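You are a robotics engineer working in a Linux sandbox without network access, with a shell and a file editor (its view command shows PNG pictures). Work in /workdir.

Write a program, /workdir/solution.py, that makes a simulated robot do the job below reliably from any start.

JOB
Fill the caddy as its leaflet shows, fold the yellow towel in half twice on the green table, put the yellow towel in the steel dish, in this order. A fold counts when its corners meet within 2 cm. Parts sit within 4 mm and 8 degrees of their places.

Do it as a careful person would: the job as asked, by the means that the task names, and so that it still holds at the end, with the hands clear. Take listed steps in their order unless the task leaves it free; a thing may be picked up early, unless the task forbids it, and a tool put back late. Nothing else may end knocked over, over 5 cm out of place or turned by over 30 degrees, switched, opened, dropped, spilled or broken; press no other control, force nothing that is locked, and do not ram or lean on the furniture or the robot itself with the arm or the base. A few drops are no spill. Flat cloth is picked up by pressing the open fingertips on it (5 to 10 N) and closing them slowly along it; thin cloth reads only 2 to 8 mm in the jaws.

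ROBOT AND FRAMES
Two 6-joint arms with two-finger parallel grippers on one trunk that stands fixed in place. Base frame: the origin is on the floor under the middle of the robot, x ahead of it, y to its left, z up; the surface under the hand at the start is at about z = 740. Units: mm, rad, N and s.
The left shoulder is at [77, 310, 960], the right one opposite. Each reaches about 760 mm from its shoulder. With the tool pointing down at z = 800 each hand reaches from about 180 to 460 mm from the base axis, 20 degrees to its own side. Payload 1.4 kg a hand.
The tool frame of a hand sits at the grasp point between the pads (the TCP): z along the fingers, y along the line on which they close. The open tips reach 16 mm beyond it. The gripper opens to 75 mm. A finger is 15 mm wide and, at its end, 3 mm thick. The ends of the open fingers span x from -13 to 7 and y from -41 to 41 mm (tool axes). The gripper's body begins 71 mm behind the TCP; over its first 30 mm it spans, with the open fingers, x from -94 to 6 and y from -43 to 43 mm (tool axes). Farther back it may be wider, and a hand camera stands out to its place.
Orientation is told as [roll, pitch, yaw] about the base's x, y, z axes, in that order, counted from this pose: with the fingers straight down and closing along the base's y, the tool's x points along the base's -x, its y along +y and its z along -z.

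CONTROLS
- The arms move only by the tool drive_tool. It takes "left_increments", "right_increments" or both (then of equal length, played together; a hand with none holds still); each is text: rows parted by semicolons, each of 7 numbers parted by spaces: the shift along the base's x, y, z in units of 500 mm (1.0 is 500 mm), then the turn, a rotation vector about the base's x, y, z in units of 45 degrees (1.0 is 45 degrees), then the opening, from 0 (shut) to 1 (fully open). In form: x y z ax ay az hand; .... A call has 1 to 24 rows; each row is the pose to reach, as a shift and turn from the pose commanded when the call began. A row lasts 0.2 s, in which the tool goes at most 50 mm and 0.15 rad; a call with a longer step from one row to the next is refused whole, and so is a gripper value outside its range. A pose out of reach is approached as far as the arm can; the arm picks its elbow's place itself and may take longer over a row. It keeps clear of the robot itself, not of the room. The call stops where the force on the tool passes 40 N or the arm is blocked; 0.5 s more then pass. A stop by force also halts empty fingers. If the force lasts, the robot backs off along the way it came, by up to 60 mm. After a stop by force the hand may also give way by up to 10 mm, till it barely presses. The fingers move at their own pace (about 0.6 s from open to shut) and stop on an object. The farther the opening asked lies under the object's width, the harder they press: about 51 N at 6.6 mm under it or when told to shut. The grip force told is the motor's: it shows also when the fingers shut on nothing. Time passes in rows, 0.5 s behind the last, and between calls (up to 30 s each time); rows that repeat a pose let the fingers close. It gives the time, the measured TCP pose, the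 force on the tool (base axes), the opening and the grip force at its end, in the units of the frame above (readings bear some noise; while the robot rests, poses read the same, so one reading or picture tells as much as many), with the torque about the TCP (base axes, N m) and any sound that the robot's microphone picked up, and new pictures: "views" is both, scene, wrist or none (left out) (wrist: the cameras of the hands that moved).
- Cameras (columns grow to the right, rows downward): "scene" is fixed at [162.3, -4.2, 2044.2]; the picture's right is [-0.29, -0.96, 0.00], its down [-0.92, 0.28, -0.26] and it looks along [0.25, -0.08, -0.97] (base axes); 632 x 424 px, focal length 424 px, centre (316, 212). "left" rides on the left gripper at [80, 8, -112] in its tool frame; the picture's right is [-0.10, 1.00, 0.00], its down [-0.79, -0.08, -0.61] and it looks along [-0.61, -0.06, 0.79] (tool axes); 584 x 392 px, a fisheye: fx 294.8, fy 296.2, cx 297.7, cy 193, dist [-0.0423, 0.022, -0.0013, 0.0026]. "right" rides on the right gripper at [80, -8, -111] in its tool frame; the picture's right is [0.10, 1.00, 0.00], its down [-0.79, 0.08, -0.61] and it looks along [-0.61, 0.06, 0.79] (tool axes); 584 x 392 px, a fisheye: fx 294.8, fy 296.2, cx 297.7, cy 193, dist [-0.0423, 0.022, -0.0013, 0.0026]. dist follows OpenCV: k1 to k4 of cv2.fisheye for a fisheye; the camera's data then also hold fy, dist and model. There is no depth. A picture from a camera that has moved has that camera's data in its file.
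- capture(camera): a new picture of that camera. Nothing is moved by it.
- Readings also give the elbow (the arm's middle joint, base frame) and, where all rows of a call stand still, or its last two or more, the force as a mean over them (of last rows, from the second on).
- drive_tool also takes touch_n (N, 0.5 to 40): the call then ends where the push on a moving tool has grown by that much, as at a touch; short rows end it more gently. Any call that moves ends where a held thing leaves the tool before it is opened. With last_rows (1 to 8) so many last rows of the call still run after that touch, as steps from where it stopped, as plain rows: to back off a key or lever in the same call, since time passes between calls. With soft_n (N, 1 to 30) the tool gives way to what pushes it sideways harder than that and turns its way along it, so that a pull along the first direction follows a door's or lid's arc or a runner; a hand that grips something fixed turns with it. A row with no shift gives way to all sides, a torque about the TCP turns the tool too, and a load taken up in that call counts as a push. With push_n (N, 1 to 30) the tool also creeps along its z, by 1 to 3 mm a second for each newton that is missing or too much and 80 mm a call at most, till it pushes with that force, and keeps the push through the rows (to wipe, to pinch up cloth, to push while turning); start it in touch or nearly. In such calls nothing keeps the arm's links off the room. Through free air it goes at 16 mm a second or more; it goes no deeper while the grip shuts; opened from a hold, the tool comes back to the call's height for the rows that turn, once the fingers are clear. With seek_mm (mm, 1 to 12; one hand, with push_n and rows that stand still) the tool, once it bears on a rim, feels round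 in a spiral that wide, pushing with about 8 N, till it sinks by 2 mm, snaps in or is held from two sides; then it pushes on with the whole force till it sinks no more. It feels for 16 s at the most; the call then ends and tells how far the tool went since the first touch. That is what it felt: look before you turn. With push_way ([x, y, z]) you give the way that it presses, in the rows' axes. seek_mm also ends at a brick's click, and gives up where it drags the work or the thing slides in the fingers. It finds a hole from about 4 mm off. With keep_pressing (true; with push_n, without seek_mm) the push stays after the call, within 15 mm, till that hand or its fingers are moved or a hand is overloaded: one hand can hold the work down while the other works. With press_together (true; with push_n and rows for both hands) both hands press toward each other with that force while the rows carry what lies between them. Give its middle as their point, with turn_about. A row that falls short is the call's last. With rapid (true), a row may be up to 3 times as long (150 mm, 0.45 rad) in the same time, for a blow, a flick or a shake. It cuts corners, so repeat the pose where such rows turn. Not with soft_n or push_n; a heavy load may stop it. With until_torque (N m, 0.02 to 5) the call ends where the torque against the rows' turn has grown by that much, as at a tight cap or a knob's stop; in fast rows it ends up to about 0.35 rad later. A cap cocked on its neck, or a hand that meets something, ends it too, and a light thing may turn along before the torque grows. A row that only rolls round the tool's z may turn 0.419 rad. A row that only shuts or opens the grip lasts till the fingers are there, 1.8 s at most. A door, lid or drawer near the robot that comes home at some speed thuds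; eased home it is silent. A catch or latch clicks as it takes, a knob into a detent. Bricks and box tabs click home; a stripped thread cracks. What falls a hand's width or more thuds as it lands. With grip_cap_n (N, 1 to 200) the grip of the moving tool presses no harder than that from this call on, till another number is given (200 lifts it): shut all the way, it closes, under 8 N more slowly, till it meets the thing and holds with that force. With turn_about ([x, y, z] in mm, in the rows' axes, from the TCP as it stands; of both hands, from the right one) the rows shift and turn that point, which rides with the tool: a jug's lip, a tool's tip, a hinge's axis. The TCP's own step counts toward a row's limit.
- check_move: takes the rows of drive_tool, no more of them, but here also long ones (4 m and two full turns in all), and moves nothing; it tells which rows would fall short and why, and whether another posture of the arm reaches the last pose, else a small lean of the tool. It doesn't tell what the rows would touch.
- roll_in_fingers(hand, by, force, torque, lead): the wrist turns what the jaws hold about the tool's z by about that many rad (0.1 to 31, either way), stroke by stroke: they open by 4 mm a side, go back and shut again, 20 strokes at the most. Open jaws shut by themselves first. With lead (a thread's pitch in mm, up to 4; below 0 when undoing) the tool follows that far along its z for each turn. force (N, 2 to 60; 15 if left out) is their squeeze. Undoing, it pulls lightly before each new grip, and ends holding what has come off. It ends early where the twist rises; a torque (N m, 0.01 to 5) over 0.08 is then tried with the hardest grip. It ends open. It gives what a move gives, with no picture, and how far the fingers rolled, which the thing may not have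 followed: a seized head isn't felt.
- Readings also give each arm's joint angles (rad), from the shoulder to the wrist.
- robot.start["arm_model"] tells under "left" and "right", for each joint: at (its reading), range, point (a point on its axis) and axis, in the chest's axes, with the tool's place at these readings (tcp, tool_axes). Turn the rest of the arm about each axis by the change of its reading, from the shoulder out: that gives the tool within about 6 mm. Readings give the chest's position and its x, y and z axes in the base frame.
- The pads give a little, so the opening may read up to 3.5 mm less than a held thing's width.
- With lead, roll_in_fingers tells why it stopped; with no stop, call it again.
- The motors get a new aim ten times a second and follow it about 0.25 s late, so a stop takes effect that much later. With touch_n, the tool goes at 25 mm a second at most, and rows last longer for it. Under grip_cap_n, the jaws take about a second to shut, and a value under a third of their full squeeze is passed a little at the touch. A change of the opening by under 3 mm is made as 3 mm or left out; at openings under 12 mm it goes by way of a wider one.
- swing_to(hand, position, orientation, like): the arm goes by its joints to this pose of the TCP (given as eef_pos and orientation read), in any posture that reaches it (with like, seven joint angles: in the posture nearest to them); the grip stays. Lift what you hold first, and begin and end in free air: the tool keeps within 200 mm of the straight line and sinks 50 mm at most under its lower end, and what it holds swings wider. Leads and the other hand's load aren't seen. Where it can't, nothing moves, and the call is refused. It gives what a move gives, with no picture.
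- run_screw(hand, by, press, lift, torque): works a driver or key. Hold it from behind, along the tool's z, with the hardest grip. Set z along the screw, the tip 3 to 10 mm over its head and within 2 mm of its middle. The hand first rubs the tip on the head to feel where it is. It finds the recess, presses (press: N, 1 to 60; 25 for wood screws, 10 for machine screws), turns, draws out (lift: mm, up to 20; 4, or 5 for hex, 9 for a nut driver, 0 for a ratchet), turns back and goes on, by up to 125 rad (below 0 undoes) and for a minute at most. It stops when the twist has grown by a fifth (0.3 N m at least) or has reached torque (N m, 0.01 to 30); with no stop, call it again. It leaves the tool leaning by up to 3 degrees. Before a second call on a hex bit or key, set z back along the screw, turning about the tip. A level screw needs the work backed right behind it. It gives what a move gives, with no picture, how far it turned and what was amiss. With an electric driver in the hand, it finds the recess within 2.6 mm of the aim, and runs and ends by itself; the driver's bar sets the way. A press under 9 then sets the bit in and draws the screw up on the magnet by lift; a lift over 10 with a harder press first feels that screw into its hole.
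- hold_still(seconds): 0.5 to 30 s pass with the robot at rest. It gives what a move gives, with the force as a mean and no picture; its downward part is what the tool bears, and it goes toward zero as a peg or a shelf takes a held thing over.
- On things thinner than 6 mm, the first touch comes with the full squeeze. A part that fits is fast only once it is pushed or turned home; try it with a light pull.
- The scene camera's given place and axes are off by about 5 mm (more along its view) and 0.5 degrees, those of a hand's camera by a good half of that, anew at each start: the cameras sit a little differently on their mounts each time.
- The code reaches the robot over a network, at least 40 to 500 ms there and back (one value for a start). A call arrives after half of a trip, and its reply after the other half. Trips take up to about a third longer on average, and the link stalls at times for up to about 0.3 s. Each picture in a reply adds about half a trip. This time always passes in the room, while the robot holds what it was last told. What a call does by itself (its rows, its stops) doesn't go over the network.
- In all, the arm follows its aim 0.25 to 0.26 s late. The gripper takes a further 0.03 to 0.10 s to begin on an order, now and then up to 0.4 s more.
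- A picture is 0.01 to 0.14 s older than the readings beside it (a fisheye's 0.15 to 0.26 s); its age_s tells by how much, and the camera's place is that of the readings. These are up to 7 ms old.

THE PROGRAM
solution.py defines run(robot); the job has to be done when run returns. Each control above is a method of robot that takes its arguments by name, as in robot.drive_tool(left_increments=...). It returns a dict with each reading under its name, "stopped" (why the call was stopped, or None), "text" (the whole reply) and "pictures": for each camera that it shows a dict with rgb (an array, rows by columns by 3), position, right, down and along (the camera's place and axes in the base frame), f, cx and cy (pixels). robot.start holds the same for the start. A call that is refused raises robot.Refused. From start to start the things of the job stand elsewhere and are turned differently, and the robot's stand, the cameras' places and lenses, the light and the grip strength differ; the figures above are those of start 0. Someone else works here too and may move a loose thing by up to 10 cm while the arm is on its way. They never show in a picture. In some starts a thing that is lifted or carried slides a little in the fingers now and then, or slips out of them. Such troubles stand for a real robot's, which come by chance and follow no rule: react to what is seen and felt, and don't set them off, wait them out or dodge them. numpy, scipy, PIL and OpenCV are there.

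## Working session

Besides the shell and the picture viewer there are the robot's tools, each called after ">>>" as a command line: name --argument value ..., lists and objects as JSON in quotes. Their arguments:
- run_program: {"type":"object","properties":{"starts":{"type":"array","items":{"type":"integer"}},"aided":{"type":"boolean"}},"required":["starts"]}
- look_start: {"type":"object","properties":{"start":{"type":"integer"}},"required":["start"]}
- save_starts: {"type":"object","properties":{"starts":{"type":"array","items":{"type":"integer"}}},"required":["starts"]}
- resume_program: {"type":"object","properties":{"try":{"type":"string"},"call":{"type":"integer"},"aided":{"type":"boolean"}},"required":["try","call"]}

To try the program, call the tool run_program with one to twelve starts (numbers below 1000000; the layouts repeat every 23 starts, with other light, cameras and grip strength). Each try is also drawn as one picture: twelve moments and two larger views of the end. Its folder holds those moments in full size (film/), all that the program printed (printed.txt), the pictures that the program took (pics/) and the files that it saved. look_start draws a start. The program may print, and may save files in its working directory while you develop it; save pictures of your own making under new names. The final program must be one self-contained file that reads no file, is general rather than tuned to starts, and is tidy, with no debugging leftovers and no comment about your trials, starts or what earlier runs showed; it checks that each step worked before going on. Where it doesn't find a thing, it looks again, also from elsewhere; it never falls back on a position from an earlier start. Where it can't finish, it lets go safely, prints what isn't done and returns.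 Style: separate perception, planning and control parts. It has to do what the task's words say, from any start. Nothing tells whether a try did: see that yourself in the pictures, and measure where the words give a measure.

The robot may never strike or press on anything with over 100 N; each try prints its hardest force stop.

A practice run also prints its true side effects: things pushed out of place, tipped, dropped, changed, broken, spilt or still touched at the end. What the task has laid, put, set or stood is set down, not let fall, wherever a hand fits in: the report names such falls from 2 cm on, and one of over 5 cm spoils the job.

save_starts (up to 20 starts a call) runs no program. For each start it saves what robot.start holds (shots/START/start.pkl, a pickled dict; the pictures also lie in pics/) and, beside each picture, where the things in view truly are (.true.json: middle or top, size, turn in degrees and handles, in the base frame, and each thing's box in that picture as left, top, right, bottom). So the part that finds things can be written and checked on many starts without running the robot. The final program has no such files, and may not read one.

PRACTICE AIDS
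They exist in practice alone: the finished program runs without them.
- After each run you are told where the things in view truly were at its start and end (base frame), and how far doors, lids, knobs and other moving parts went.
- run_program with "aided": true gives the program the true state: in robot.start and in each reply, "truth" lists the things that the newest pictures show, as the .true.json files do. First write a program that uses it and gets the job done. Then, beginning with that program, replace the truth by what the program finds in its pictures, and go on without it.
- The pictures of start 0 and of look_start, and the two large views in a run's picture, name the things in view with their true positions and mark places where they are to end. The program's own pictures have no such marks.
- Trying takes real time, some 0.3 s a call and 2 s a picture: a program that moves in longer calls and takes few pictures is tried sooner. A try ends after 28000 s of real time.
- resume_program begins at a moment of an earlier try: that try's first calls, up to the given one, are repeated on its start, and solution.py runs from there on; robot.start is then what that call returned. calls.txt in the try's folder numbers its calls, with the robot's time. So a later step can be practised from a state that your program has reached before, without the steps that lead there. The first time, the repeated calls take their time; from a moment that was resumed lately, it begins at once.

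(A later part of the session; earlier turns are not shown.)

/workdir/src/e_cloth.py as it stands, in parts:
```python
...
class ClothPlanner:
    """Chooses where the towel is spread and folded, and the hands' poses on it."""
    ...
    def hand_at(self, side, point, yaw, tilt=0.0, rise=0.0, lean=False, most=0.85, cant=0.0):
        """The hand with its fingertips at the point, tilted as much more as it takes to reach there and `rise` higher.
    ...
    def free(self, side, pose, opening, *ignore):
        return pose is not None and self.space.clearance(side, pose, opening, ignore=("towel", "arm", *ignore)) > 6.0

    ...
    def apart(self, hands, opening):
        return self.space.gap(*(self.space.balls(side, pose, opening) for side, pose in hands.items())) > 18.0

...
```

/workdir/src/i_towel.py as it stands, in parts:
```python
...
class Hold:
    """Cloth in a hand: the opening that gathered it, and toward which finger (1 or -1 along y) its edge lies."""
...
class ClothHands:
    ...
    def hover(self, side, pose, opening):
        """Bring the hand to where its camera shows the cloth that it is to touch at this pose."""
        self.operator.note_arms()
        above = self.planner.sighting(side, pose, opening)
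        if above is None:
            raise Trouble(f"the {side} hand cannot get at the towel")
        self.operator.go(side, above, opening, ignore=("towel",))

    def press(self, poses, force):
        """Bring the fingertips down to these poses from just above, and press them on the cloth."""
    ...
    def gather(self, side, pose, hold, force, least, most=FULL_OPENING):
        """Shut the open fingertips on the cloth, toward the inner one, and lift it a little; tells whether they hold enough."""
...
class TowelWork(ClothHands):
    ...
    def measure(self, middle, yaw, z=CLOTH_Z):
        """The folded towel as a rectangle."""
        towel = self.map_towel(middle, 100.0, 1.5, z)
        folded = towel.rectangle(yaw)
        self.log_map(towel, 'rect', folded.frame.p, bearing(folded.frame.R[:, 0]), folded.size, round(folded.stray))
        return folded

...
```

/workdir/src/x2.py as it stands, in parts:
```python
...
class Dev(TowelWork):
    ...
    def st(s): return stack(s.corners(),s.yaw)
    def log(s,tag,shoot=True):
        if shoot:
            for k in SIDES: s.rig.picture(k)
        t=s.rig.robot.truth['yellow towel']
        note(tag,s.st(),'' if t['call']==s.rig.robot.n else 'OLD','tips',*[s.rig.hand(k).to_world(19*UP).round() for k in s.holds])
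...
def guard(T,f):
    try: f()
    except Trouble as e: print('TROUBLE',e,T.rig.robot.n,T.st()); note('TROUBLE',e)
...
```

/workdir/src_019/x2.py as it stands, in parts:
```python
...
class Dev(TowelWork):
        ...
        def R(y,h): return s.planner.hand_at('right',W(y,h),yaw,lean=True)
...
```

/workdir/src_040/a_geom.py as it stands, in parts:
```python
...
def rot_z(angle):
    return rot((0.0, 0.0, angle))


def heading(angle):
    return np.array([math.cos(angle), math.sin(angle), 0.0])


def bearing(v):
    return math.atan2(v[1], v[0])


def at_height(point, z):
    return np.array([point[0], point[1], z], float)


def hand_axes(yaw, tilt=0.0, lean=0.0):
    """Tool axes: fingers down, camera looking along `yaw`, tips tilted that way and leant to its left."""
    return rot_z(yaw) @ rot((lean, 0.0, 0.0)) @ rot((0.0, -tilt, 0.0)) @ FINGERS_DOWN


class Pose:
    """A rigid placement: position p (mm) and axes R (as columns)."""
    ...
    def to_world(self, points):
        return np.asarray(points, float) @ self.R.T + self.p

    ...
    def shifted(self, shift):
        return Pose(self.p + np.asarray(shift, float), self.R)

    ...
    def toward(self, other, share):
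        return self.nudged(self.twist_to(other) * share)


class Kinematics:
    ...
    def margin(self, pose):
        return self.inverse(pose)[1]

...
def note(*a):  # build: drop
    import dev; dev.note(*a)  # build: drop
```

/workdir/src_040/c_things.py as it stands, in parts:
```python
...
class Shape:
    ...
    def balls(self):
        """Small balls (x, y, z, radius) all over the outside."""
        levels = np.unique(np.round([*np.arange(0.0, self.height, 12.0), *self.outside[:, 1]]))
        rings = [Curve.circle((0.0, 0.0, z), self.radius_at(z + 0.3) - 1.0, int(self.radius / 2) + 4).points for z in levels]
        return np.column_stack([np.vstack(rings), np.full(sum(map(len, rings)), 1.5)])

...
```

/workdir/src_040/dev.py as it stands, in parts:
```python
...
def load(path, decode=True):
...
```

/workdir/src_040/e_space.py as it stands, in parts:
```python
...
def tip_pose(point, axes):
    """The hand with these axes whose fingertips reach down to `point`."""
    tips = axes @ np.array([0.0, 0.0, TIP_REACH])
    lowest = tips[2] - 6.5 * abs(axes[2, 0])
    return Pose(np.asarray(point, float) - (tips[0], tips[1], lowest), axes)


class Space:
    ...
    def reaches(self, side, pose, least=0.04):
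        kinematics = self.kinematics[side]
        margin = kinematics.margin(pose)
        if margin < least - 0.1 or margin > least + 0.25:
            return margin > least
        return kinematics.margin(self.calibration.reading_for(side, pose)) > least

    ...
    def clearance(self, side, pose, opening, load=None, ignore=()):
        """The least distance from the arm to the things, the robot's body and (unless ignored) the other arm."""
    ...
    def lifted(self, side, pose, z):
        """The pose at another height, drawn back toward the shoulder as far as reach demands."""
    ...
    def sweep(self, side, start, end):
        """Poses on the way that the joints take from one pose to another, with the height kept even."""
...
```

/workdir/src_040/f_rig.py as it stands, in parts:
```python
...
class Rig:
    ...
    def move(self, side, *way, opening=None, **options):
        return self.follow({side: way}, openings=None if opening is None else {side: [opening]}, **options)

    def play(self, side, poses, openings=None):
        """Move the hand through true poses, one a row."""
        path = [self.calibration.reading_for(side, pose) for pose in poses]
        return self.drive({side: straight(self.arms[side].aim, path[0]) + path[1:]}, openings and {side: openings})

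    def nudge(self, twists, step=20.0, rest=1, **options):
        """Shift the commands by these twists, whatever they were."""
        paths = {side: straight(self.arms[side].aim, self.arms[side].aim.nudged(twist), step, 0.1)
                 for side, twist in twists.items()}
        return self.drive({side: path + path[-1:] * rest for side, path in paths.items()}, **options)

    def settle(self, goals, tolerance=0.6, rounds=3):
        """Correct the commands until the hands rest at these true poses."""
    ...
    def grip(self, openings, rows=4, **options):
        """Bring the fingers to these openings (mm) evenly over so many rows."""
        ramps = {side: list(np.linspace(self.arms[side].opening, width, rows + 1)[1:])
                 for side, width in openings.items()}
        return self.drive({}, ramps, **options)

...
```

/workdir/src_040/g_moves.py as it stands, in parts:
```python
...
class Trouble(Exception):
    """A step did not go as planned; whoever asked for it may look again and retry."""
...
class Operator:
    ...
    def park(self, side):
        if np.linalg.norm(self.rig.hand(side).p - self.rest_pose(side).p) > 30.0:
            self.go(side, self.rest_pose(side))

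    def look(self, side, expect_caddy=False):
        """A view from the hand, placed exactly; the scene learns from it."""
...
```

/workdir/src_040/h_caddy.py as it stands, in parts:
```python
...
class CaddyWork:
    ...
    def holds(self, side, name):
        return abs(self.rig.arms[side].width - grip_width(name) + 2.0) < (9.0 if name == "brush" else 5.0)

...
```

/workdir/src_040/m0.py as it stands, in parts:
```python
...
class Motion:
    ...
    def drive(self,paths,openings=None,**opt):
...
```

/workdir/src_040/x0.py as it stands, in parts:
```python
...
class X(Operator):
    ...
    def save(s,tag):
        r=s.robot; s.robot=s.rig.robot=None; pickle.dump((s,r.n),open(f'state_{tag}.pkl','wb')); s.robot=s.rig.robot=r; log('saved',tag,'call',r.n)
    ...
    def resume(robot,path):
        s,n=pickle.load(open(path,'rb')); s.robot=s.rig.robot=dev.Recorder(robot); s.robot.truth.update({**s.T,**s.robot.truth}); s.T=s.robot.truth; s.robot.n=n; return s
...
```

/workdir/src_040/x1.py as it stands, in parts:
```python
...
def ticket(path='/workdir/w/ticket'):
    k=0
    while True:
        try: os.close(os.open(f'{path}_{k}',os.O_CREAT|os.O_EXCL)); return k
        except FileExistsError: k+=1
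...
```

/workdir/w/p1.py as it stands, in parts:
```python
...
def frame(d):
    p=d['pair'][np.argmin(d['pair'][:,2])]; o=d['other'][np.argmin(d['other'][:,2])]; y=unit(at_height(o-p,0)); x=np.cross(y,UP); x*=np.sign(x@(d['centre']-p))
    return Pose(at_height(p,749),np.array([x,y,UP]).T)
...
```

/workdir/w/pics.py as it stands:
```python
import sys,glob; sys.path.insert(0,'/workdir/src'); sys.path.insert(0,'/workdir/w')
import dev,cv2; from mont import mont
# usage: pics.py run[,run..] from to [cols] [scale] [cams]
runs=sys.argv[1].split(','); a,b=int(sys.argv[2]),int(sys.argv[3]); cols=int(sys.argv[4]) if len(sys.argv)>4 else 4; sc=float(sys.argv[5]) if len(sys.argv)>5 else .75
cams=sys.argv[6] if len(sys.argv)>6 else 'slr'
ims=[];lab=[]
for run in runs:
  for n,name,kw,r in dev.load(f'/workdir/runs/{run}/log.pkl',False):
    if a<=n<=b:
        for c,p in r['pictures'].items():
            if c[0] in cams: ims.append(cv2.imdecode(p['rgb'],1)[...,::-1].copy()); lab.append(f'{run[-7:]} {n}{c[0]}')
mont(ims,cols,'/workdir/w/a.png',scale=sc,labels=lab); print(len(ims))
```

```bash
cd /workdir; for d in runs/022_*; do echo $d "|" $(grep "f1\|f2\|dish" $d/printed.txt | cut -c1-130); done; grep -n "class Kinematics" -A75 src/a_geom.py
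```

```text
runs/022_start46 |
runs/022_start47 |
runs/022_start48 | f1 pairs [311,92,743][14,-9,8] [311,-182,743][19,-4,5] f1b pairs [289,90,743][11,-6,9] [305,-184,743][14,-4,5] f2 four [304,-174,743] [14,-4,5] [16,-20,8] [-3,59,24] max 81 f2b four [304,-174,743] [14,-4,5] [16,-20,8] [-3,59,24] max 81 dish four [313,-467,747] [-3,20,0] [42,71,0] [-17,16,12] max 82
runs/022_start49 | f1 pairs [354,35,743][0,-36,7] [321,-238,747][17,-11,1] f1b pairs [352,36,743][-6,-28,6] [331,-248,747][-11,10,0] f2 four [320,-229,747] [12,-10,1] [4,-18,2] [16,-3,20] max 19 f2b four [320,-229,747] [12,-10,1] [4,-18,2] [16,-3,20] max 19
runs/022_start50 | f1 pairs [343,74,743][-1,-11,7] [314,-198,743][22,-13,4] f1b pairs [344,75,743][-2,-11,8] [302,-194,743][19,-15,2] f2 four [303,-187,744] [18,-15,1] [0,-9,4] [5,-3,24] max 23 f2b four [302,-188,744] [19,-15,2] [0,-8,4] [3,-4,23] max 24 dish four [353,-603,746] [16,-4,1] [-10,21,1] [-36,-28,38] max 57
runs/022_start51 |
runs/022_start52 |
runs/022_start53 |
runs/022_start54 | f1 pairs [337,91,743][10,-5,7] [322,-181,743][21,-6,5] f1b pairs [317,89,743][6,-3,7] [312,-184,743][15,-5,6] f2 four [329,-202,743] [-19,31,0] [-4,26,5] [-12,80,21] max 81 f2b four [329,-202,743] [-19,31,0] [-4,26,5] [-12,80,21] max 81 dish four [306,-477,747] [-35,-38,0] [-17,-42,1] [-71,-63,12] max 95
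runs/022_start55 | f1 pairs [372,89,743][-4,-17,8] [325,-181,743][16,-14,4] f1b pairs [370,87,743][-19,-19,4] [320,-180,743][11,-13,4] f2 four [321,-174,743] [9,-12,4] [14,-4,13] [23,58,35] max 71 f2b four [321,-174,743] [9,-12,4] [14,-4,13] [23,58,35] max 71
runs/022_start56 |
runs/022_start57 |
99:class Kinematics:
100-    """Forward and inverse kinematics of one arm, built from the robot's own arm model."""
101-
102-    MOVING = (0, 1, 3, 4, 5, 6)
103-    SQUARE = np.array([0.0, 0.0, math.pi / 2, math.pi / 2, math.pi / 2, 0.0])
104-
105-    def __init__(self, model, chest):
106-        pick = list(self.MOVING)
107-        self.limits = np.array(model["range"], float)[pick]
108-        self.zero = np.array(model["at"], float)[pick]
109-        self.axes = np.array([unit(a) for a in np.array(model["axis"], float)[pick]])
110-        self.points = np.array(model["point"], float)[pick] + chest
111-        self.tool = Pose(np.array(model["tcp"]) + chest,
112-                         Rotation.from_matrix(np.array(model["tool_axes"]).T).as_matrix())
113-        self.tool, self.points, self.axes = self.chain(self.SQUARE)
114-        self.axes = np.round(self.axes)
115-        self.tool.R = FINGERS_DOWN.copy()
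116-        self.zero = self.SQUARE
117-        self.base = self.points[0]
118-        self.upper = (self.points[2] - self.points[1])[[0, 2]]
119-        self.fore = (self.points[3] - self.points[2])[[0, 2]]
120-        self.drop = self.points[3][2] - self.points[4][2]
121-        self.wrist_in_tool = self.tool.to_local(at_height(self.points[5], self.points[4][2]))
122-
123-    def chain(self, q):
124-        """The tool's pose, with a point on each joint's axis and that axis."""
125-        R, p = np.eye(3), np.zeros(3)
126-        points, axes = [], []
127-        for axis, point, turn in zip(self.axes, self.points, np.asarray(q) - self.zero):
128-            points.append(R @ point + p)
129-            axes.append(R @ axis)
130-            step = rot(axis * turn)
131-            p = p + R @ (point - step @ point)
132-            R = R @ step
133-        return Pose(R @ self.tool.p + p, R @ self.tool.R), np.array(points), np.array(axes)
134-
135-    def forward(self, q):
136-        return self.chain(q)[0]
137-
138-    def inverse(self, pose):
139-        """Elbow-up joint angles and their least margin to any limit (negative: out of reach)."""
140-        wrist = pose.to_world(self.wrist_in_tool)
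141-        azimuth = bearing(wrist - self.base)
142-        R = rot_z(-azimuth) @ pose.R
143-        z = R[:, 2]
144-        side = math.asin(min(1.0, max(-1.0, z[1])))
145-        pitch = math.atan2(-z[0], -z[2])
146-        rest = (rot((0.0, pitch, 0.0)) @ rot((side, 0.0, 0.0))).T @ R @ FINGERS_DOWN.T
147-        roll = math.atan2(rest[1, 0], rest[0, 0])
148-        out = math.hypot(*(wrist - self.base)[:2]) - (self.points[1][0] - self.base[0])
149-        u = out + self.drop * math.sin(pitch)
150-        v = wrist[2] - self.points[1][2] + self.drop * math.cos(pitch)
151-        a, b, c = math.hypot(*self.upper), math.hypot(*self.fore), math.hypot(u, v)
152-        stretch = (a + b - 6.0 - c) / 60.0
153-        c = min(max(c, abs(a - b) + 1.0), a + b - 1e-6)
154-        inner = math.acos((a * a + c * c - b * b) / (2 * a * c))
155-        bend = math.pi - math.acos((a * a + b * b - c * c) / (2 * a * b))
156-        shoulder = math.atan2(u, v) - inner - math.atan2(*self.upper)
157-        elbow = bend - (math.atan2(*self.fore) - math.atan2(*self.upper))
158-        q = self.SQUARE + np.array([azimuth * self.axes[0][2], shoulder, elbow, pitch - shoulder - elbow,
159-                                    side * self.axes[4][0], roll * self.axes[5][2]])
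160-        return q, min(stretch, float(np.min(q - self.limits[:, 0])), float(np.min(self.limits[:, 1] - q)))
161-
162-    def margin(self, pose):
163-        return self.inverse(pose)[1]
164-
165-    def azimuth(self, point):
166-        return bearing(np.asarray(point)[:2] - self.base[:2])
167-
168-
169-class Camera:
170-    """A pinhole or fisheye camera; the axes of its pose are the picture's right, down and along."""
171-
172-    def __init__(self, picture, pose=None):
173-        self.picture = picture
174-        axes = np.array([picture["right"], picture["down"], picture["along"]], float).T
```

```bash
cd /workdir
cat > w/q5.py <<'E'
import sys,os; sys.path.insert(0,'/workdir/w'); sys.path.insert(0,'/workdir/src'); os.chdir('/tmp/rp')
from x2 import *
np.set_printoptions(precision=2,suppress=True,linewidth=200)
op=pickle.load(open('/workdir/runs/043_start54/state_f1r.pkl','rb'))[0]; C=ClothPlanner(op.space); S=op.space
print({k:(getattr(v,'pose',None) and v.pose.p) for k,v in op.scene.things.items() if k in('leaflet','dish','caddy')}, S.kinematics['left'].limits, S.kinematics['left'].base)
def hands(line,half,sen,til):
    return {s:tip_pose(line.to_world((0,OUTWARD[s]*half,0)),hand_axes(bearing(-OUTWARD[s]*sen[s]*line.R[:,1]),sen[s]*til[s])) for s in SIDES}
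def ok(H,opening,m=0.1): return all(S.reaches(s,H[s],m) and C.free(s,H[s],opening) for s in SIDES) and C.apart(H,opening)
for mid,yaw in (((415,-50),0.),((430,-70),.2),((440,-80),.4),((469,-87),.64),((430,-80),.64)):
    line=Pose((*mid,748),rot_z(yaw-math.pi/2)); out=[]
    for sl,sr in itertools.product((1,-1),(1,-1)):
        best=None
        for tl,tr in itertools.product(np.arange(-.5,.71,.1),repeat=2):
            H=hands(line,72,dict(left=sl,right=sr),dict(left=tl,right=tr)); c=max(abs(tl),abs(tr))+.3*(abs(tl)+abs(tr))
            if (best is None or c<best[0]) and ok(H,64) and ok({s:H[s].shifted(60*UP) for s in SIDES},10): best=(c,tl,tr)
        out.append((sl,sr,best and np.round(best[1:],1).tolist()))
    print(mid,yaw,out)
E
python w/q5.py
```

```text
{'caddy': array([274.31, 254.03, 752.  ]), 'dish': array([ 340.22, -491.51,  755.  ]), 'leaflet': array([719.06, 222.25, 740.  ])} [[-2.58  3.02]
 [-1.54  2.06]
 [ 0.03  3.05]
 [-1.54  1.54]
 [ 0.03  3.11]
 [-2.06  2.06]] [ 59.9 300.1 919. ]
(415, -50) 0.0 [(1, 1, None), (1, -1, None), (-1, 1, None), (-1, -1, None)]
(430, -70) 0.2 [(1, 1, None), (1, -1, None), (-1, 1, None), (-1, -1, None)]
(440, -80) 0.4 [(1, 1, None), (1, -1, None), (-1, 1, None), (-1, -1, None)]
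(469, -87) 0.64 [(1, 1, None), (1, -1, None), (-1, 1, None), (-1, -1, None)]
(430, -80) 0.64 [(1, 1, None), (1, -1, None), (-1, 1, None), (-1, -1, None)]
```

```bash
cd /workdir; cat > w/q5.py <<'E'
import sys,os; sys.path.insert(0,'/workdir/w'); sys.path.insert(0,'/workdir/src'); os.chdir('/tmp/rp')
from x2 import *
np.set_printoptions(precision=2,suppress=True,linewidth=200)
op=pickle.load(open('/workdir/runs/043_start54/state_f1r.pkl','rb'))[0]; C=ClothPlanner(op.space); S=op.space
def hand(line,s,half,yaw,t): return tip_pose(line.to_world((0,OUTWARD[s]*half,0)),hand_axes(yaw,t))
for mid,yaw in (((415,-50),0.),((440,-80),.4),((469,-87),.64),((440,-60),.9),((420,-30),1.2)):
    line=Pose((*mid,748),rot_z(yaw-math.pi/2)); out=[]; opts={}
    for s in SIDES:
        opts[s]=[]
        for sen,t in itertools.product((1,-1),np.arange(-.6,.81,.1)):
            P=hand(line,s,75,bearing(-OUTWARD[s]*sen*line.R[:,1]),sen*t)
            if S.reaches(s,P,.1) and S.reaches(s,P.shifted(45*UP),.08) and C.free(s,P,64): opts[s].append((sen,t,S.balls(s,P,64)))
        print(mid,yaw,s,[(sen,round(min([t for a,t,_ in opts[s] if a==sen],default=9),1),round(max([t for a,t,_ in opts[s] if a==sen],default=9),1)) for sen in (1,-1)])
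    for sl,sr in itertools.product((1,-1),(1,-1)):
        c=[(max(abs(a[1]),abs(b[1]))+.3*(abs(a[1])+abs(b[1])),a[1],b[1]) for a in opts['left'] for b in opts['right'] if a[0]==sl and b[0]==sr and S.gap(a[2],b[2])>18]
        out.append((sl,sr,c and np.round(min(c)[1:],1).tolist()))
    print('    ',out)
E
python w/q5.py
```

```text
(415, -50) 0.0 left [(1, 9, 9), (-1, np.float64(-0.6), np.float64(-0.4))]
(415, -50) 0.0 right [(1, np.float64(-0.4), np.float64(0.8)), (-1, 9, 9)]
     [(1, 1, []), (1, -1, []), (-1, 1, []), (-1, -1, [])]
(440, -80) 0.4 left [(1, np.float64(-0.6), np.float64(-0.5)), (-1, 9, 9)]
(440, -80) 0.4 right [(1, np.float64(-0.3), np.float64(0.8)), (-1, 9, 9)]
     [(1, 1, []), (1, -1, []), (-1, 1, []), (-1, -1, [])]
(469, -87) 0.64 left [(1, 9, 9), (-1, 9, 9)]
(469, -87) 0.64 right [(1, np.float64(-0.3), np.float64(0.8)), (-1, 9, 9)]
     [(1, 1, []), (1, -1, []), (-1, 1, []), (-1, -1, [])]
(440, -60) 0.9 left [(1, 9, 9), (-1, 9, 9)]
(440, -60) 0.9 right [(1, np.float64(-0.3), np.float64(0.8)), (-1, 9, 9)]
     [(1, 1, []), (1, -1, []), (-1, 1, []), (-1, -1, [])]
(420, -30) 1.2 left [(1, np.float64(-0.3), np.float64(0.8)), (-1, np.float64(-0.5), np.float64(0.7))]
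(420, -30) 1.2 right [(1, np.float64(-0.3), np.float64(0.8)), (-1, 9, 9)]
     [(1, 1, [0.3, 0.4]), (1, -1, []), (-1, 1, [0.2, 0.3]), (-1, -1, [])]
```

```bash
cd /workdir; grep -n "def lift_middle\|V==4\|== 4\|how" src_019/x2.py | head; grep -n "def fold_by_middle" -A40 src_019/*.py | cut -c1-190 | head -70; tail -22 runs/019_start45/dbg.txt | cut -c1-200;  tail -12 runs/019_start40/dbg.txt | cut -c1-200
```

```text
53:        if V==4:
363 lower right (array([ 304.3, -212.4,  743. ]), 0.6082358839636779, array([ 6.6,  7.6, -0. ]))
371 left corners [[296, 66, 743], [302, 56, 752], [309, -212, 749], [293, -207, 743]] open 0.52 top 764.0  
371    hands [304.3  47.4 787.9] [ 320.6 -198.4  790.3] e10 [  6. -10.   9.] e23 [16. -5.  6.]
374 f1 corners [[296, 66, 743], [302, 56, 752], [309, -212, 749], [293, -207, 743]] open 0.52 top 764.0  
374    [389.5 -67.8 743. ] 203 295 -1 maxgap 278.0 e10 [  6. -10.   9.] e23 [16. -5.  6.] e03 [  3. 273.   0.]
374 saved f1
382 pinch right 60 12 tilt 0.01 width 7.8
385 hang corners [[307, -62, 748], [323, -40, 760], [306, -98, 765], [308, -87, 745]] open 0.11 top 896.0  
385    tips [381.4 -68.2 873.1] 7.8
388 low corners [[307, -48, 743], [330, -54, 755], [337, -140, 746], [311, -107, 743]] open 0.22 top 792.0  
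388    tips [ 381.5 -171.9  768.7] 7.1
391 open corners [[305, -48, 743], [329, -54, 753], [337, -139, 746], [311, -107, 743]] open 0.24 top 788.0  
391    tips [ 381.8 -160.8  778.1] 44.6
394 done corners [[305, -48, 743], [329, -54, 753], [337, -139, 747], [311, -107, 743]] open 0.24 top 788.0  
394    tips [ 379.  -220.1  834.4] 44.6
397 f2 corners [[305, -48, 743], [329, -54, 753], [337, -139, 747], [311, -107, 743]] open 0.24 top 788.0  
397    [ 397.7 -123.2  743. ] 200 157 1 maxgap 96.0 e10 [24. -6. 10.] e23 [ 26. -32.   4.] e03 [-6. 59.  0.]
397 saved f2
406 pinch right 75 22 tilt 0.04 width 19.5
409 lift corners [[309, -110, 834], [322, -95, 866], [337, -127, 844], [312, -121, 865]] open 0.14 top 906.0  
409    tips [ 387.4 -127.5  866.4] 19.5
420 TROUBLE the towel is not where it was
258    tips [ 362.  -196.6  765.6] 3.6
261 open corners [[306, 46, 743], [312, -73, 750], [310, -117, 748], [270, -227, 743]] open 0.38 top 791.0  
261    tips [ 363.8 -182.1  781. ] 44.5
264 done corners [[306, 46, 743], [312, -73, 750], [310, -117, 748], [270, -227, 743]] open 0.38 top 791.0  
264    tips [ 356.5 -238.8  839.7] 44.5
267 f2 corners [[306, 46, 743], [312, -73, 750], [310, -117, 748], [270, -227, 743]] open 0.38 top 791.0  
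267    [ 372.  -101.2  743. ] 189 278 -7 maxgap 275.0 e10 [   6. -119.    7.] e23 [ 40. 110.   5.] e03 [ 36. 273.   0.]
267 saved f2
276 pinch right 75 15 tilt 0.03 width 16.1
279 lift corners [[298, -87, 751], [324, -76, 881], [315, -97, 872], [282, -111, 745]] open 0.14 top 906.0  
279    tips [ 360.9 -106.1  868.3] 16.0
290 TROUBLE the towel is not where it was
```

```bash
cd /workdir; cat > src/x4.py <<'E'
"""dev-only: fold 2 by the middle"""
from x2 import *
def lay_poses(T,end,beta,cant,stations,base=0.):
    return [tip_pose(end+s*heading(beta)+(h+base)*UP,hand_axes(beta-math.pi/2,0,cant*k)) for s,h,k in stations]
def ease_out(T,pose,beta,cant,side='right'):
    rig=T.rig; T.holds.pop(side); y=pose.R[:,1]*np.sign(pose.R[:,1]@(heading(beta)+UP)); back=-heading(beta)
    if cant>.2:
        ws=[12,18,24,30,36,40,40,40]; bs=[0,0,0,3,10,22,38,55]
        rig.play(side,[pose.shifted(max(w-22,0)/2*y+b*back) for w,b in zip(ws,bs)],ws)
    else: rig.grip({side:40},4)
    T.log('out'); h=rig.hand(side); rig.move(side,h.shifted(-50*h.R[:,2]+30*UP),step=25)
def middle(T,F,cant=.9,xp=-10.,opening=64.,force=13.,off=0.,beta=.9,end=(370,-170,740)):
    op,rig,C=T.operator,T.rig,T.planner; op.park('left'); T.yaw=bearing(F.frame.R[:,0]); T.log('start',False)
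    pose=C.hand_at('right',at_height(F.frame.to_world((xp,off,0)),TABLE_Z+7),T.yaw,0.,45.)
    T.hover('right',pose,opening); pose=op.look('right').slack@pose
    for k in range(3):
        if T.gather('right',pose,Hold(opening,0.),force,6.): break
        opening,force=min(opening+6,75),force+4; rig.grip({'right':opening},3)
    else: raise Trouble('no hold')
    T.log('pinched'); end=np.array(end,float)
    way=lay_poses(T,end,beta,cant,[(180,150,1),(165,110,1),(110,70,1),(55,35,1),(0,14,1)])
    note('reach',[T.space.reaches('right',p,.1) for p in way])
    h=rig.hand('right'); high=T.space.lifted('right',h,way[0].p[2]+5); rig.move('right',high,step=20,rest=2); T.log('lifted')
    rig.move('right',*T.space.sweep('right',high,way[0]),step=25,turn=.1,rest=3); T.yaw=beta; T.log('over')
    rig.move('right',*way[1:3],step=14); T.log('half'); rig.move('right',*way[3:],step=14); rig.settle({'right':way[-1]},1.5,1); T.log('laid')
    ease_out(T,way[-1],beta,cant)
    F=T.measure(end+55*heading(beta),beta); print('f2',rig.robot.n,T.st()); save(op,'f2',F); return F
E
cat > solution.py <<'E'
import sys; sys.path.insert(0,'/workdir/src')
from x4 import *
def run(robot):
    op,F,_=resume(robot,'/workdir/runs/022_start54/state_f1b.pkl'); T=Dev(op)
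    k=ticket(); V=[dict(cant=.9),dict(cant=.45,xp=-35.)][k%2]; note('V',V); print(V)
    guard(T,lambda:middle(T,F,**V))
E
rm -f w/ticket_*; cd /tmp/rp; python - <<'E'
import sys; sys.path.insert(0,'/workdir/src')
from x4 import *
op,n,tr,F,_=pickle.load(open('/workdir/runs/022_start54/state_f1b.pkl','rb')); T=Dev(op); print(F.frame.p,F.size,bearing(F.frame.R[:,0]))
for c in (.45,.9,1.1):
    way=lay_poses(T,np.array((370,-170,740.)),.9,c,[(180,150,1),(165,110,1),(110,70,1),(55,35,1),(0,14,1)]); print([(round(T.space.kinematics['right'].margin(p),2),round(T.space.clearance('right',p,30,ignore=('towel','arm')))) for p in way],way[0].R[:,2])
E
```

```text
[409.  -54.2 743. ] [200.2 284.4] 0.0008726415580689804
[(0.82, 112), (0.94, 109), (1.01, 85), (0.9, 80), (0.7, 66)] [ 0.3  0.3 -0.9]
[(0.86, 94), (0.88, 80), (0.73, 71), (0.56, 49), (0.44, 28)] [ 0.5  0.6 -0.6]
[(0.78, 82), (0.8, 80), (0.62, 64), (0.46, 29), (0.4, 8)] [ 0.6  0.7 -0.5]
```

>>> resume_program --try "022_start54" --call 333 --aided true

```text
start 54: the program ran to its end; ended at 626 s after 37 calls; force stops 0; side effects: none; picture: runs/044_start54/film.png
truly, at the start (base frame, mm): wooden caddy middle [250.0, 231.0, 752.0], turned -95.0 degrees; lather bowl middle [384.0, 204.0, 761.0], turned -94.0 degrees; lather brush middle [252.0, 383.0, 785.0], turned -72.0 degrees; wax stick middle [560.0, 437.0, 768.0], turned -12.0 degrees; aftershave flask middle [431.0, 91.0, 785.0], turned -108.0 degrees; talc shaker middle [447.0, 218.0, 777.0], turned -97.0 degrees; beard oil middle [537.0, 152.0, 772.0], turned -37.0 degrees; soap cake middle [513.0, 29.0, 753.0], turned 155.0 degrees; bowl lid middle [487.0, 307.0, 753.0], turned 87.0 degrees; yellow towel middle [402.0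, -67.0, 758.0], its own corners [[403.0, 20.0, 743.0], [307.0, -121.0, 749.0], [417.0, -231.0, 743.0], [489.0, -41.0, 743.0]], 35% lying open; green table top [510.0, -100.0, 740.0], turned -90.0 degrees; steel dish top [345.0, -485.0, 744.0], turned -90.0 degrees; caddy leaflet middle [725.0, 228.0, 873.0], turned -95.0 degrees; steel dish middle [345.0, -485.0, 755.0], turned -90.0 degrees
truly, at the end (base frame, mm): wooden caddy middle [280.0, 257.0, 752.0], turned -90.0 degrees; lather bowl middle [267.0, 324.0, 768.0], turned -72.0 degrees; lather brush middle [301.0, 261.0, 792.0], turned -166.0 degrees; wax stick middle [251.0, 262.0, 775.0], turned -70.0 degrees; aftershave flask middle [299.0, 214.0, 792.0], turned -115.0 degrees; talc shaker middle [265.0, 170.0, 784.0], turned -118.0 degrees; beard oil middle [247.0, 217.0, 779.0], turned -90.0 degrees; bowl lid middle [268.0, 323.0, 796.0], turned 91.0 degrees; yellow towel middle [409.0, -129.0, 754.0], its own corners [[351.0, -24.0, 747.0], [368.0, -37.0, 762.0], [347.0, -46.0, 743.0], [352.0, -32.0, 745.0]], 27% lying open; green table top [510.0, -100.0, 740.0], turned -90.0 degrees; steel dish middle [345.0, -485.0, 755.0], turned -90.0 degrees; label feeder middle [391.0, 880.0, 777.0], turned -90.0 degrees
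{'cant': 0.9}
f2 370 four 2301[347,-46,743] [14,5,2] [20,11,4] [20,-11,19] max 23
```

>>> resume_program --try "022_start54" --call 333 --aided true

```text
start 54: the program ran to its end; ended at 624 s after 37 calls; force stops 0; side effects: none; picture: runs/045_start54/film.png
truly, at the start (base frame, mm): wooden caddy middle [250.0, 231.0, 752.0], turned -95.0 degrees; lather bowl middle [384.0, 204.0, 761.0], turned -94.0 degrees; lather brush middle [252.0, 383.0, 785.0], turned -72.0 degrees; wax stick middle [560.0, 437.0, 768.0], turned -12.0 degrees; aftershave flask middle [431.0, 91.0, 785.0], turned -108.0 degrees; talc shaker middle [447.0, 218.0, 777.0], turned -97.0 degrees; beard oil middle [537.0, 152.0, 772.0], turned -37.0 degrees; soap cake middle [513.0, 29.0, 753.0], turned 155.0 degrees; bowl lid middle [487.0, 307.0, 753.0], turned 87.0 degrees; yellow towel middle [402.0, -67.0, 758.0], its own corners [[403.0, 20.0, 743.0], [307.0, -121.0, 749.0], [417.0, -231.0, 743.0], [489.0, -41.0, 743.0]], 35% lying open; green table top [510.0, -100.0, 740.0], turned -90.0 degrees; steel dish top [345.0, -485.0, 744.0], turned -90.0 degrees; caddy leaflet middle [725.0, 228.0, 873.0], turned -95.0 degrees; steel dish middle [345.0, -485.0, 755.0], turned -90.0 degrees
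truly, at the end (base frame, mm): wooden caddy middle [280.0, 257.0, 752.0], turned -90.0 degrees; lather bowl middle [267.0, 324.0, 768.0], turned -72.0 degrees; lather brush middle [301.0, 261.0, 792.0], turned -166.0 degrees; wax stick middle [251.0, 262.0, 775.0], turned -70.0 degrees; aftershave flask middle [299.0, 214.0, 792.0], turned -115.0 degrees; talc shaker middle [265.0, 170.0, 784.0], turned -118.0 degrees; beard oil middle [247.0, 217.0, 779.0], turned -90.0 degrees; bowl lid middle [268.0, 323.0, 796.0], turned 91.0 degrees; yellow towel middle [432.0, -139.0, 754.0], its own corners [[391.0, -26.0, 748.0], [405.0, -45.0, 760.0], [376.0, -49.0, 743.0], [393.0, -29.0, 743.0]], 27% lying open; green table top [510.0, -100.0, 740.0], turned -90.0 degrees; steel dish middle [345.0, -485.0, 755.0], turned -90.0 degrees; label feeder middle [391.0, 880.0, 777.0], turned -90.0 degrees
{'cant': 0.45, 'xp': -35.0}
f2 370 four 3201[393,-29,743] [-26,1,0] [1,3,5] [-5,-19,17] max 29
```

```bash
cd /workdir; for r in 044 045; do cut -c1-200 runs/${r}_start54/dbg.txt; done
```

```text
333 V {'cant': 0.9}
333 start pairs [317,89,743][6,-3,7] [312,-184,743][15,-5,6] OLD tips
342 pinch right 64.0 13.0 tilt 0.03 width 8.2
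345 pinched pairs [307,49,743][6,-4,7] [300,-142,743][14,-8,6]  tips [398. -55. 759.]
345 reach [True, True, True, True, True]
349 lifted four 0312[301,-19,788] [-5,-44,0] [22,14,4] [5,-58,7] max 74  tips [397. -56. 882.]
353 over four 3201[420,8,762] [-6,-12,2] [9,8,7] [45,6,25] max 54  tips [480. -31. 879.]
357 half four 0231[401,39,743] [-28,-17,1] [-15,-8,3] [6,-22,10] max 35  tips [437. -85. 808.]
362 laid four 2301[347,-46,743] [14,5,2] [20,11,5] [21,-12,19] max 24  tips [ 370. -170.  754.]
366 out four 2301[347,-46,743] [14,5,2] [20,11,4] [20,-11,19] max 23  tips
370 rect four 2301[347,-46,743] [14,5,2] [20,11,4] [20,-11,19] max 23 [ 405.  -126.7  743. ] 1.23 [155.4 197.1] 8
370 saved f2
333 V {'cant': 0.45, 'xp': -35.0}
333 start pairs [317,89,743][6,-3,7] [312,-184,743][15,-5,6] OLD tips
342 pinch right 64.0 13.0 tilt 0.03 width 7.8
345 pinched pairs [312,64,743][13,-12,9] [299,-152,743][11,1,7]  tips [374. -55. 760.]
345 reach [True, True, True, True, True]
349 lifted four 3012[308,-57,769] [-3,13,2] [19,34,17] [-3,-8,20] max 47  tips [372. -56. 888.]
353 over four 0312[438,32,762] [-6,1,0] [18,-26,16] [-14,0,16] max 42  tips [478. -31. 881.]
357 half four 3021[437,28,743] [8,4,4] [-17,1,7] [12,-13,23] max 32  tips [435. -85. 805.]
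362 laid four 3201[393,-29,743] [-26,-1,0] [1,2,5] [-5,-21,18] max 29  tips [ 372. -170.  757.]
366 out four 3201[393,-29,743] [-26,1,0] [1,3,5] [-5,-19,17] max 29  tips
370 rect four 3201[393,-29,743] [-26,1,0] [1,3,5] [-5,-19,17] max 29 [ 429.8 -137.9  743. ] 1.06 [152.6 199.5] 7
370 saved f2
```

```bash
cd /workdir; python w/pics.py 044_start54 342 370 4 0.8 r
```

```text
7
```

View /workdir/w/a.png

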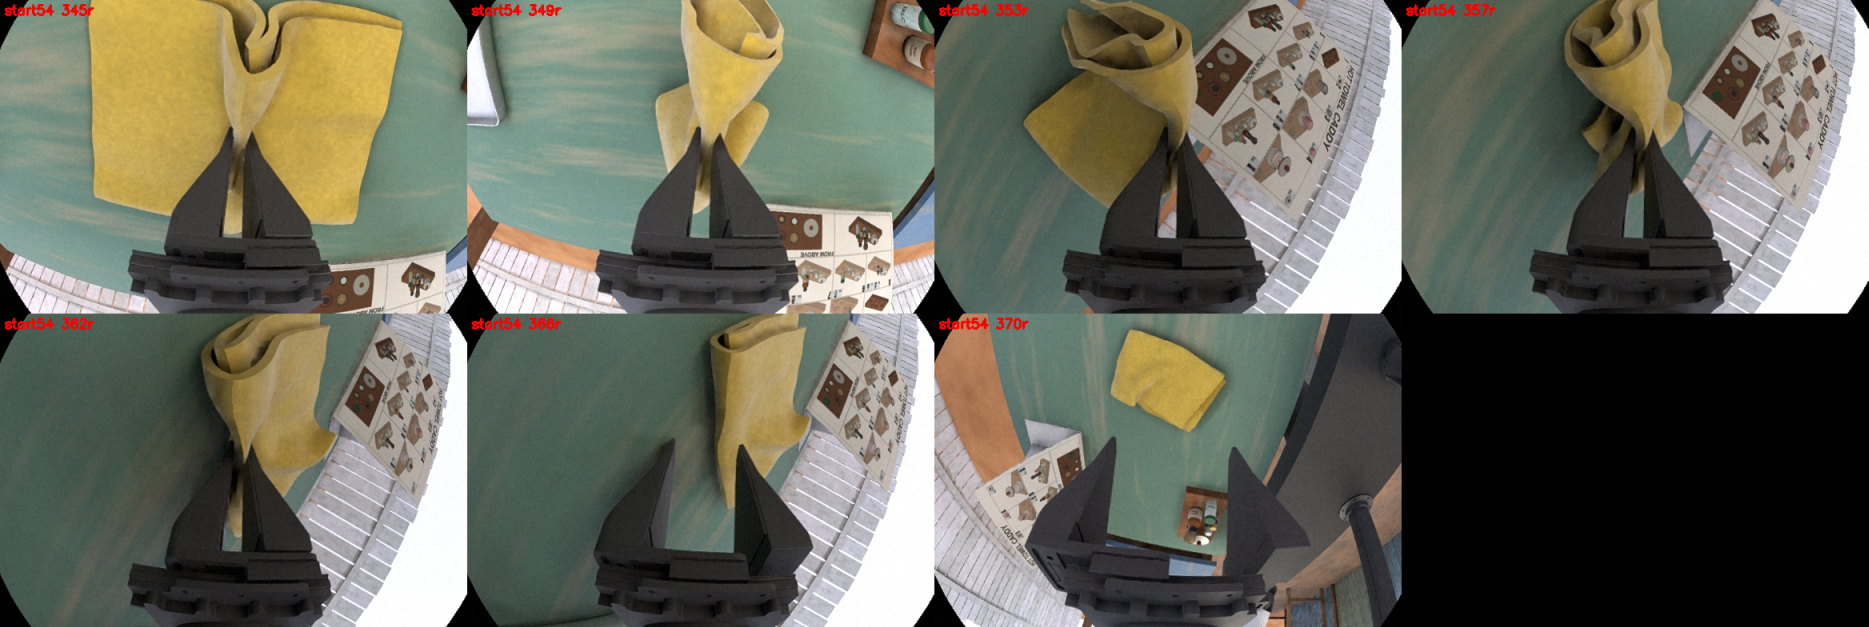

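```bash
cd /workdir
cat >> src/x4.py <<'E'
def scoop(T,F,cant,w,first,last,still,force=5.,y=0.):
    op,rig=T.operator,T.rig; beta=bearing(F.frame.R[:,0]); T.yaw=beta
    axes=hand_axes(beta-math.pi/2,0,cant); up=math.cos(cant)*heading(beta)+math.sin(cant)*UP
    pose=tip_pose(at_height(F.frame.to_world((-F.size[0]/2+first,y,0)),TABLE_Z)+(w/2+2.5)*up,axes)
    T.hover('right',pose,w); pose=op.look('right').slack@pose
    T.press({'right':pose},force); T.log('down')
    if last>first: rig.nudge({'right':np.r_[(last-first)*heading(beta),0,0,0]},step=6); T.log('in')
    a=rig.arms['right']; sh=np.linspace(0,1,9)[1:]
    move=-w/2*up*np.array([-still,-still,1.])
    if not rig.drive({'right':[a.aim.shifted(k*move) for k in sh]},{'right':list(w*(1-sh))}): rig.grip({'right':0},2)
    T.holds['right']=Hold(w,0); note('scoop',cant,w,first,last,still,'width',a.width); T.log('shut')
def relay(T,beta,end,cant=.9):
    rig=T.rig; end=np.array(end,float)
    way=lay_poses(T,end,beta,cant,[(180,150,1),(165,110,1),(110,70,1),(55,35,1),(0,14,1)])
    h=rig.hand('right'); mid=h.toward(way[0],.3); mid=Pose(at_height(mid.p,h.p[2]+75),mid.R)
    rig.move('right',mid,way[0],step=20,rest=3); T.yaw=beta; T.log('over'); note('width',rig.arms['right'].width)
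    rig.move('right',*way[1:],step=14); rig.settle({'right':way[-1]},1.5,1); T.log('laid',False)
    ease_out(T,way[-1],beta,cant)
    F=T.measure(end+55*heading(beta),beta); T.yaw=bearing(F.frame.R[:,0]); note('==',T.st()); print('relay',rig.robot.n,T.st()); return F
E
cat > solution.py <<'E'
import sys; sys.path.insert(0,'/workdir/src')
from x4 import *
def run(robot):
    op,F,_=resume(robot,'/workdir/runs/022_start54/state_f1b.pkl'); T=Dev(op)
    def f(F=F):
        F=middle(T,F,xp=0.); T.yaw=bearing(F.frame.R[:,0]); note('==',T.st())
        for V in ((.9,48,-15,30,-1),(.6,52,0,0,1),(.7,52,-10,15,0)):
            scoop(T,F,*V); F=relay(T,.9,(370,-170,740))
    guard(T,f)
E
```

```text
(no output)
```

>>> resume_program --try "022_start54" --call 333 --aided true

```text
start 54: the program ran to its end; ended at 762 s after 132 calls; force stops 2, the hardest at 46 N; side effects: none; picture: runs/046_start54/film.png
truly, at the start (base frame, mm): wooden caddy middle [250.0, 231.0, 752.0], turned -95.0 degrees; lather bowl middle [384.0, 204.0, 761.0], turned -94.0 degrees; lather brush middle [252.0, 383.0, 785.0], turned -72.0 degrees; wax stick middle [560.0, 437.0, 768.0], turned -12.0 degrees; aftershave flask middle [431.0, 91.0, 785.0], turned -108.0 degrees; talc shaker middle [447.0, 218.0, 777.0], turned -97.0 degrees; beard oil middle [537.0, 152.0, 772.0], turned -37.0 degrees; soap cake middle [513.0, 29.0, 753.0], turned 155.0 degrees; bowl lid middle [487.0, 307.0, 753.0], turned 87.0 degrees; yellow towel middle [402.0, -67.0, 758.0], its own corners [[403.0, 20.0, 743.0], [307.0, -121.0, 749.0], [417.0, -231.0, 743.0], [489.0, -41.0, 743.0]], 35% lying open; green table top [510.0, -100.0, 740.0], turned -90.0 degrees; steel dish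 top [345.0, -485.0, 744.0], turned -90.0 degrees; caddy leaflet middle [725.0, 228.0, 873.0], turned -95.0 degrees; steel dish middle [345.0, -485.0, 755.0], turned -90.0 degrees
truly, at the end (base frame, mm): wooden caddy middle [280.0, 257.0, 752.0], turned -90.0 degrees; lather bowl middle [267.0, 324.0, 768.0], turned -72.0 degrees; lather brush middle [301.0, 261.0, 792.0], turned -166.0 degrees; wax stick middle [251.0, 262.0, 775.0], turned -70.0 degrees; aftershave flask middle [299.0, 214.0, 792.0], turned -115.0 degrees; talc shaker middle [265.0, 170.0, 784.0], turned -118.0 degrees; beard oil middle [247.0, 217.0, 779.0], turned -90.0 degrees; bowl lid middle [268.0, 323.0, 796.0], turned 91.0 degrees; yellow towel middle [416.0, -123.0, 760.0], its own corners [[370.0, -15.0, 743.0], [390.0, -33.0, 768.0], [389.0, -64.0, 743.0], [393.0, -36.0, 743.0]], 24% lying open; green table top [510.0, -100.0, 740.0], turned -90.0 degrees; steel dish middle [345.0, -485.0, 755.0], turned -90.0 degrees; label feeder middle [391.0, 880.0, 777.0], turned -90.0 degrees
f2 370 four 0231[397,-6,743] [-26,-9,0] [-11,1,0] [-7,-21,17] max 28
relay 405 four 3201[349,-72,743] [-16,-10,0] [7,1,2] [-1,-18,18] max 26
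relay 432 four 0231[370,-12,743] [-24,-7,0] [-18,-17,0] [-7,-25,19] max 26
relay 465 four 0231[370,-15,743] [-32,-41,0] [-6,-31,0] [-5,-26,25] max 53
```

```bash
cd /workdir; cut -c1-200 runs/046_start54/dbg.txt; python w/pics.py 046_start54 360 470 6 0.55 r
```

```text
333 start pairs [317,89,743][6,-3,7] [312,-184,743][15,-5,6] OLD tips
342 pinch right 64.0 13.0 tilt 0.04 width 8.2
345 pinched pairs [324,74,743][12,-7,8] [315,-168,743][16,-5,6]  tips [407. -55. 759.]
345 reach [True, True, True, True, True]
349 lifted four 3021[327,-61,749] [0,25,1] [6,-7,13] [19,39,14] max 48  tips [406. -56. 883.]
353 over four 0231[425,14,743] [-33,-37,0] [-33,-30,0] [28,-15,18] max 65  tips [480. -31. 880.]
357 half four 0321[425,15,743] [-33,-30,0] [-34,-36,5] [53,-13,12] max 90  tips [438. -84. 810.]
362 laid four 0231[398,-6,743] [-27,-8,0] [-11,1,0] [-8,-22,17] max 28  tips [ 370. -170.  755.]
366 out four 0231[397,-6,743] [-26,-9,0] [-11,1,0] [-7,-21,17] max 28  tips
370 rect four 0231[397,-6,743] [-26,-9,0] [-11,1,0] [-7,-21,17] max 28 [ 410.9 -124.1  743. ] 0.84 [154.1 198. ] 6
370 saved f2
370 == four 0231[397,-6,743] [-25,-11,0] [-11,0,0] [-6,-22,17] max 28
379 down four 0231[397,-6,743] [-25,-11,0] [-11,0,0] [-6,-22,17] max 28  tips
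383 in four 0231[397,-6,743] [-25,-11,0] [-11,0,0] [-6,-22,17] max 28  tips
384 scoop 0.9 48 -15 30 -1 width 0.0
387 shut four 0231[397,-6,743] [-25,-11,0] [-11,0,0] [-6,-22,17] max 28  tips [ 350. -191.  740.]
391 over four 3201[389,-13,743] [-17,-9,0] [7,1,2] [1,-19,18] max 26  tips [483. -30. 890.]
391 width 0.0
393 laid four 3201[383,-22,743] [-18,-10,0] [8,0,2] [-1,-19,18] max 27  tips [ 371. -170.  755.]
397 out four 3201[355,-67,743] [-17,-9,0] [7,1,3] [-2,-18,18] max 26  tips
399 renew right [ 2.3 -0.  -5.1  0.9 -0.2 -0. ]
400 renewed right [-0.7  0.1 -1.   0.5 -0.  -0. ] None
405 rect four 3201[349,-72,743] [-17,-9,0] [7,1,2] [-2,-18,18] max 26 [ 366.1 -186.1  743. ] 0.84 [154.5 199.3] 4
405 == four 3201[349,-72,743] [-16,-10,0] [7,1,2] [-1,-18,18] max 26
414 down four 3201[349,-72,743] [-16,-10,0] [7,1,2] [-1,-18,18] max 26  tips
415 scoop 0.6 52 0 0 1 width 9.0
418 shut four 3201[349,-66,743] [-15,-12,0] [6,2,3] [0,-19,19] max 25  tips [ 346. -211.  746.]
422 over four 3021[442,-9,743] [6,11,9] [-32,-8,14] [40,12,37] max 75  tips [479. -33. 886.]
422 width 7.7
424 laid four 0231[370,-13,743] [-22,-9,0] [-15,-18,0] [-3,-25,19] max 25  tips [ 371. -170.  755.]
428 out four 0231[370,-12,743] [-23,-9,0] [-16,-19,0] [-4,-26,19] max 26  tips
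432 rect four 0231[370,-12,743] [-23,-9,0] [-16,-19,0] [-4,-26,19] max 26 [ 403.2 -120.7  743. ] 1.01 [151.6 197.5] 4
432 == four 0231[370,-12,743] [-24,-7,0] [-18,-17,0] [-7,-25,19] max 26
441 down four 0231[370,-12,743] [-24,-7,0] [-18,-17,0] [-7,-25,19] max 26  tips
445 in four 0231[370,-12,743] [-24,-7,0] [-18,-17,0] [-7,-25,19] max 26  tips
447 scoop 0.7 52 -10 15 0 width 7.4
450 shut four 0231[369,-16,743] [-24,-5,0] [-17,-16,0] [-7,-24,19] max 25  tips [ 370. -175.  752.]
454 over four 2301[431,-12,743] [15,-5,4] [34,25,10] [57,5,35] max 58  tips [477. -33. 882.]
454 width 7.0
456 laid four 3201[393,-35,743] [-25,-15,0] [1,30,5] [-5,1,27] max 52  tips [ 371. -170.  754.]
460 out four 0231[370,-15,743] [-27,-45,0] [-2,-31,0] [-2,-27,25] max 53  tips
462 renew right [-0.2  2.4 -4.4  0.2  0.4 -0.1]
463 renewed right [-0.3  0.7 -2.7  0.2  0.4 -0. ] None
465 rect four 0231[370,-15,743] [-27,-45,0] [-2,-31,0] [-2,-27,25] max 53 [ 407.9 -115.4  743. ] 1.03 [149.8 192.8] 17
465 == four 0231[370,-15,743] [-32,-41,0] [-6,-31,0] [-5,-26,25] max 53
24
```

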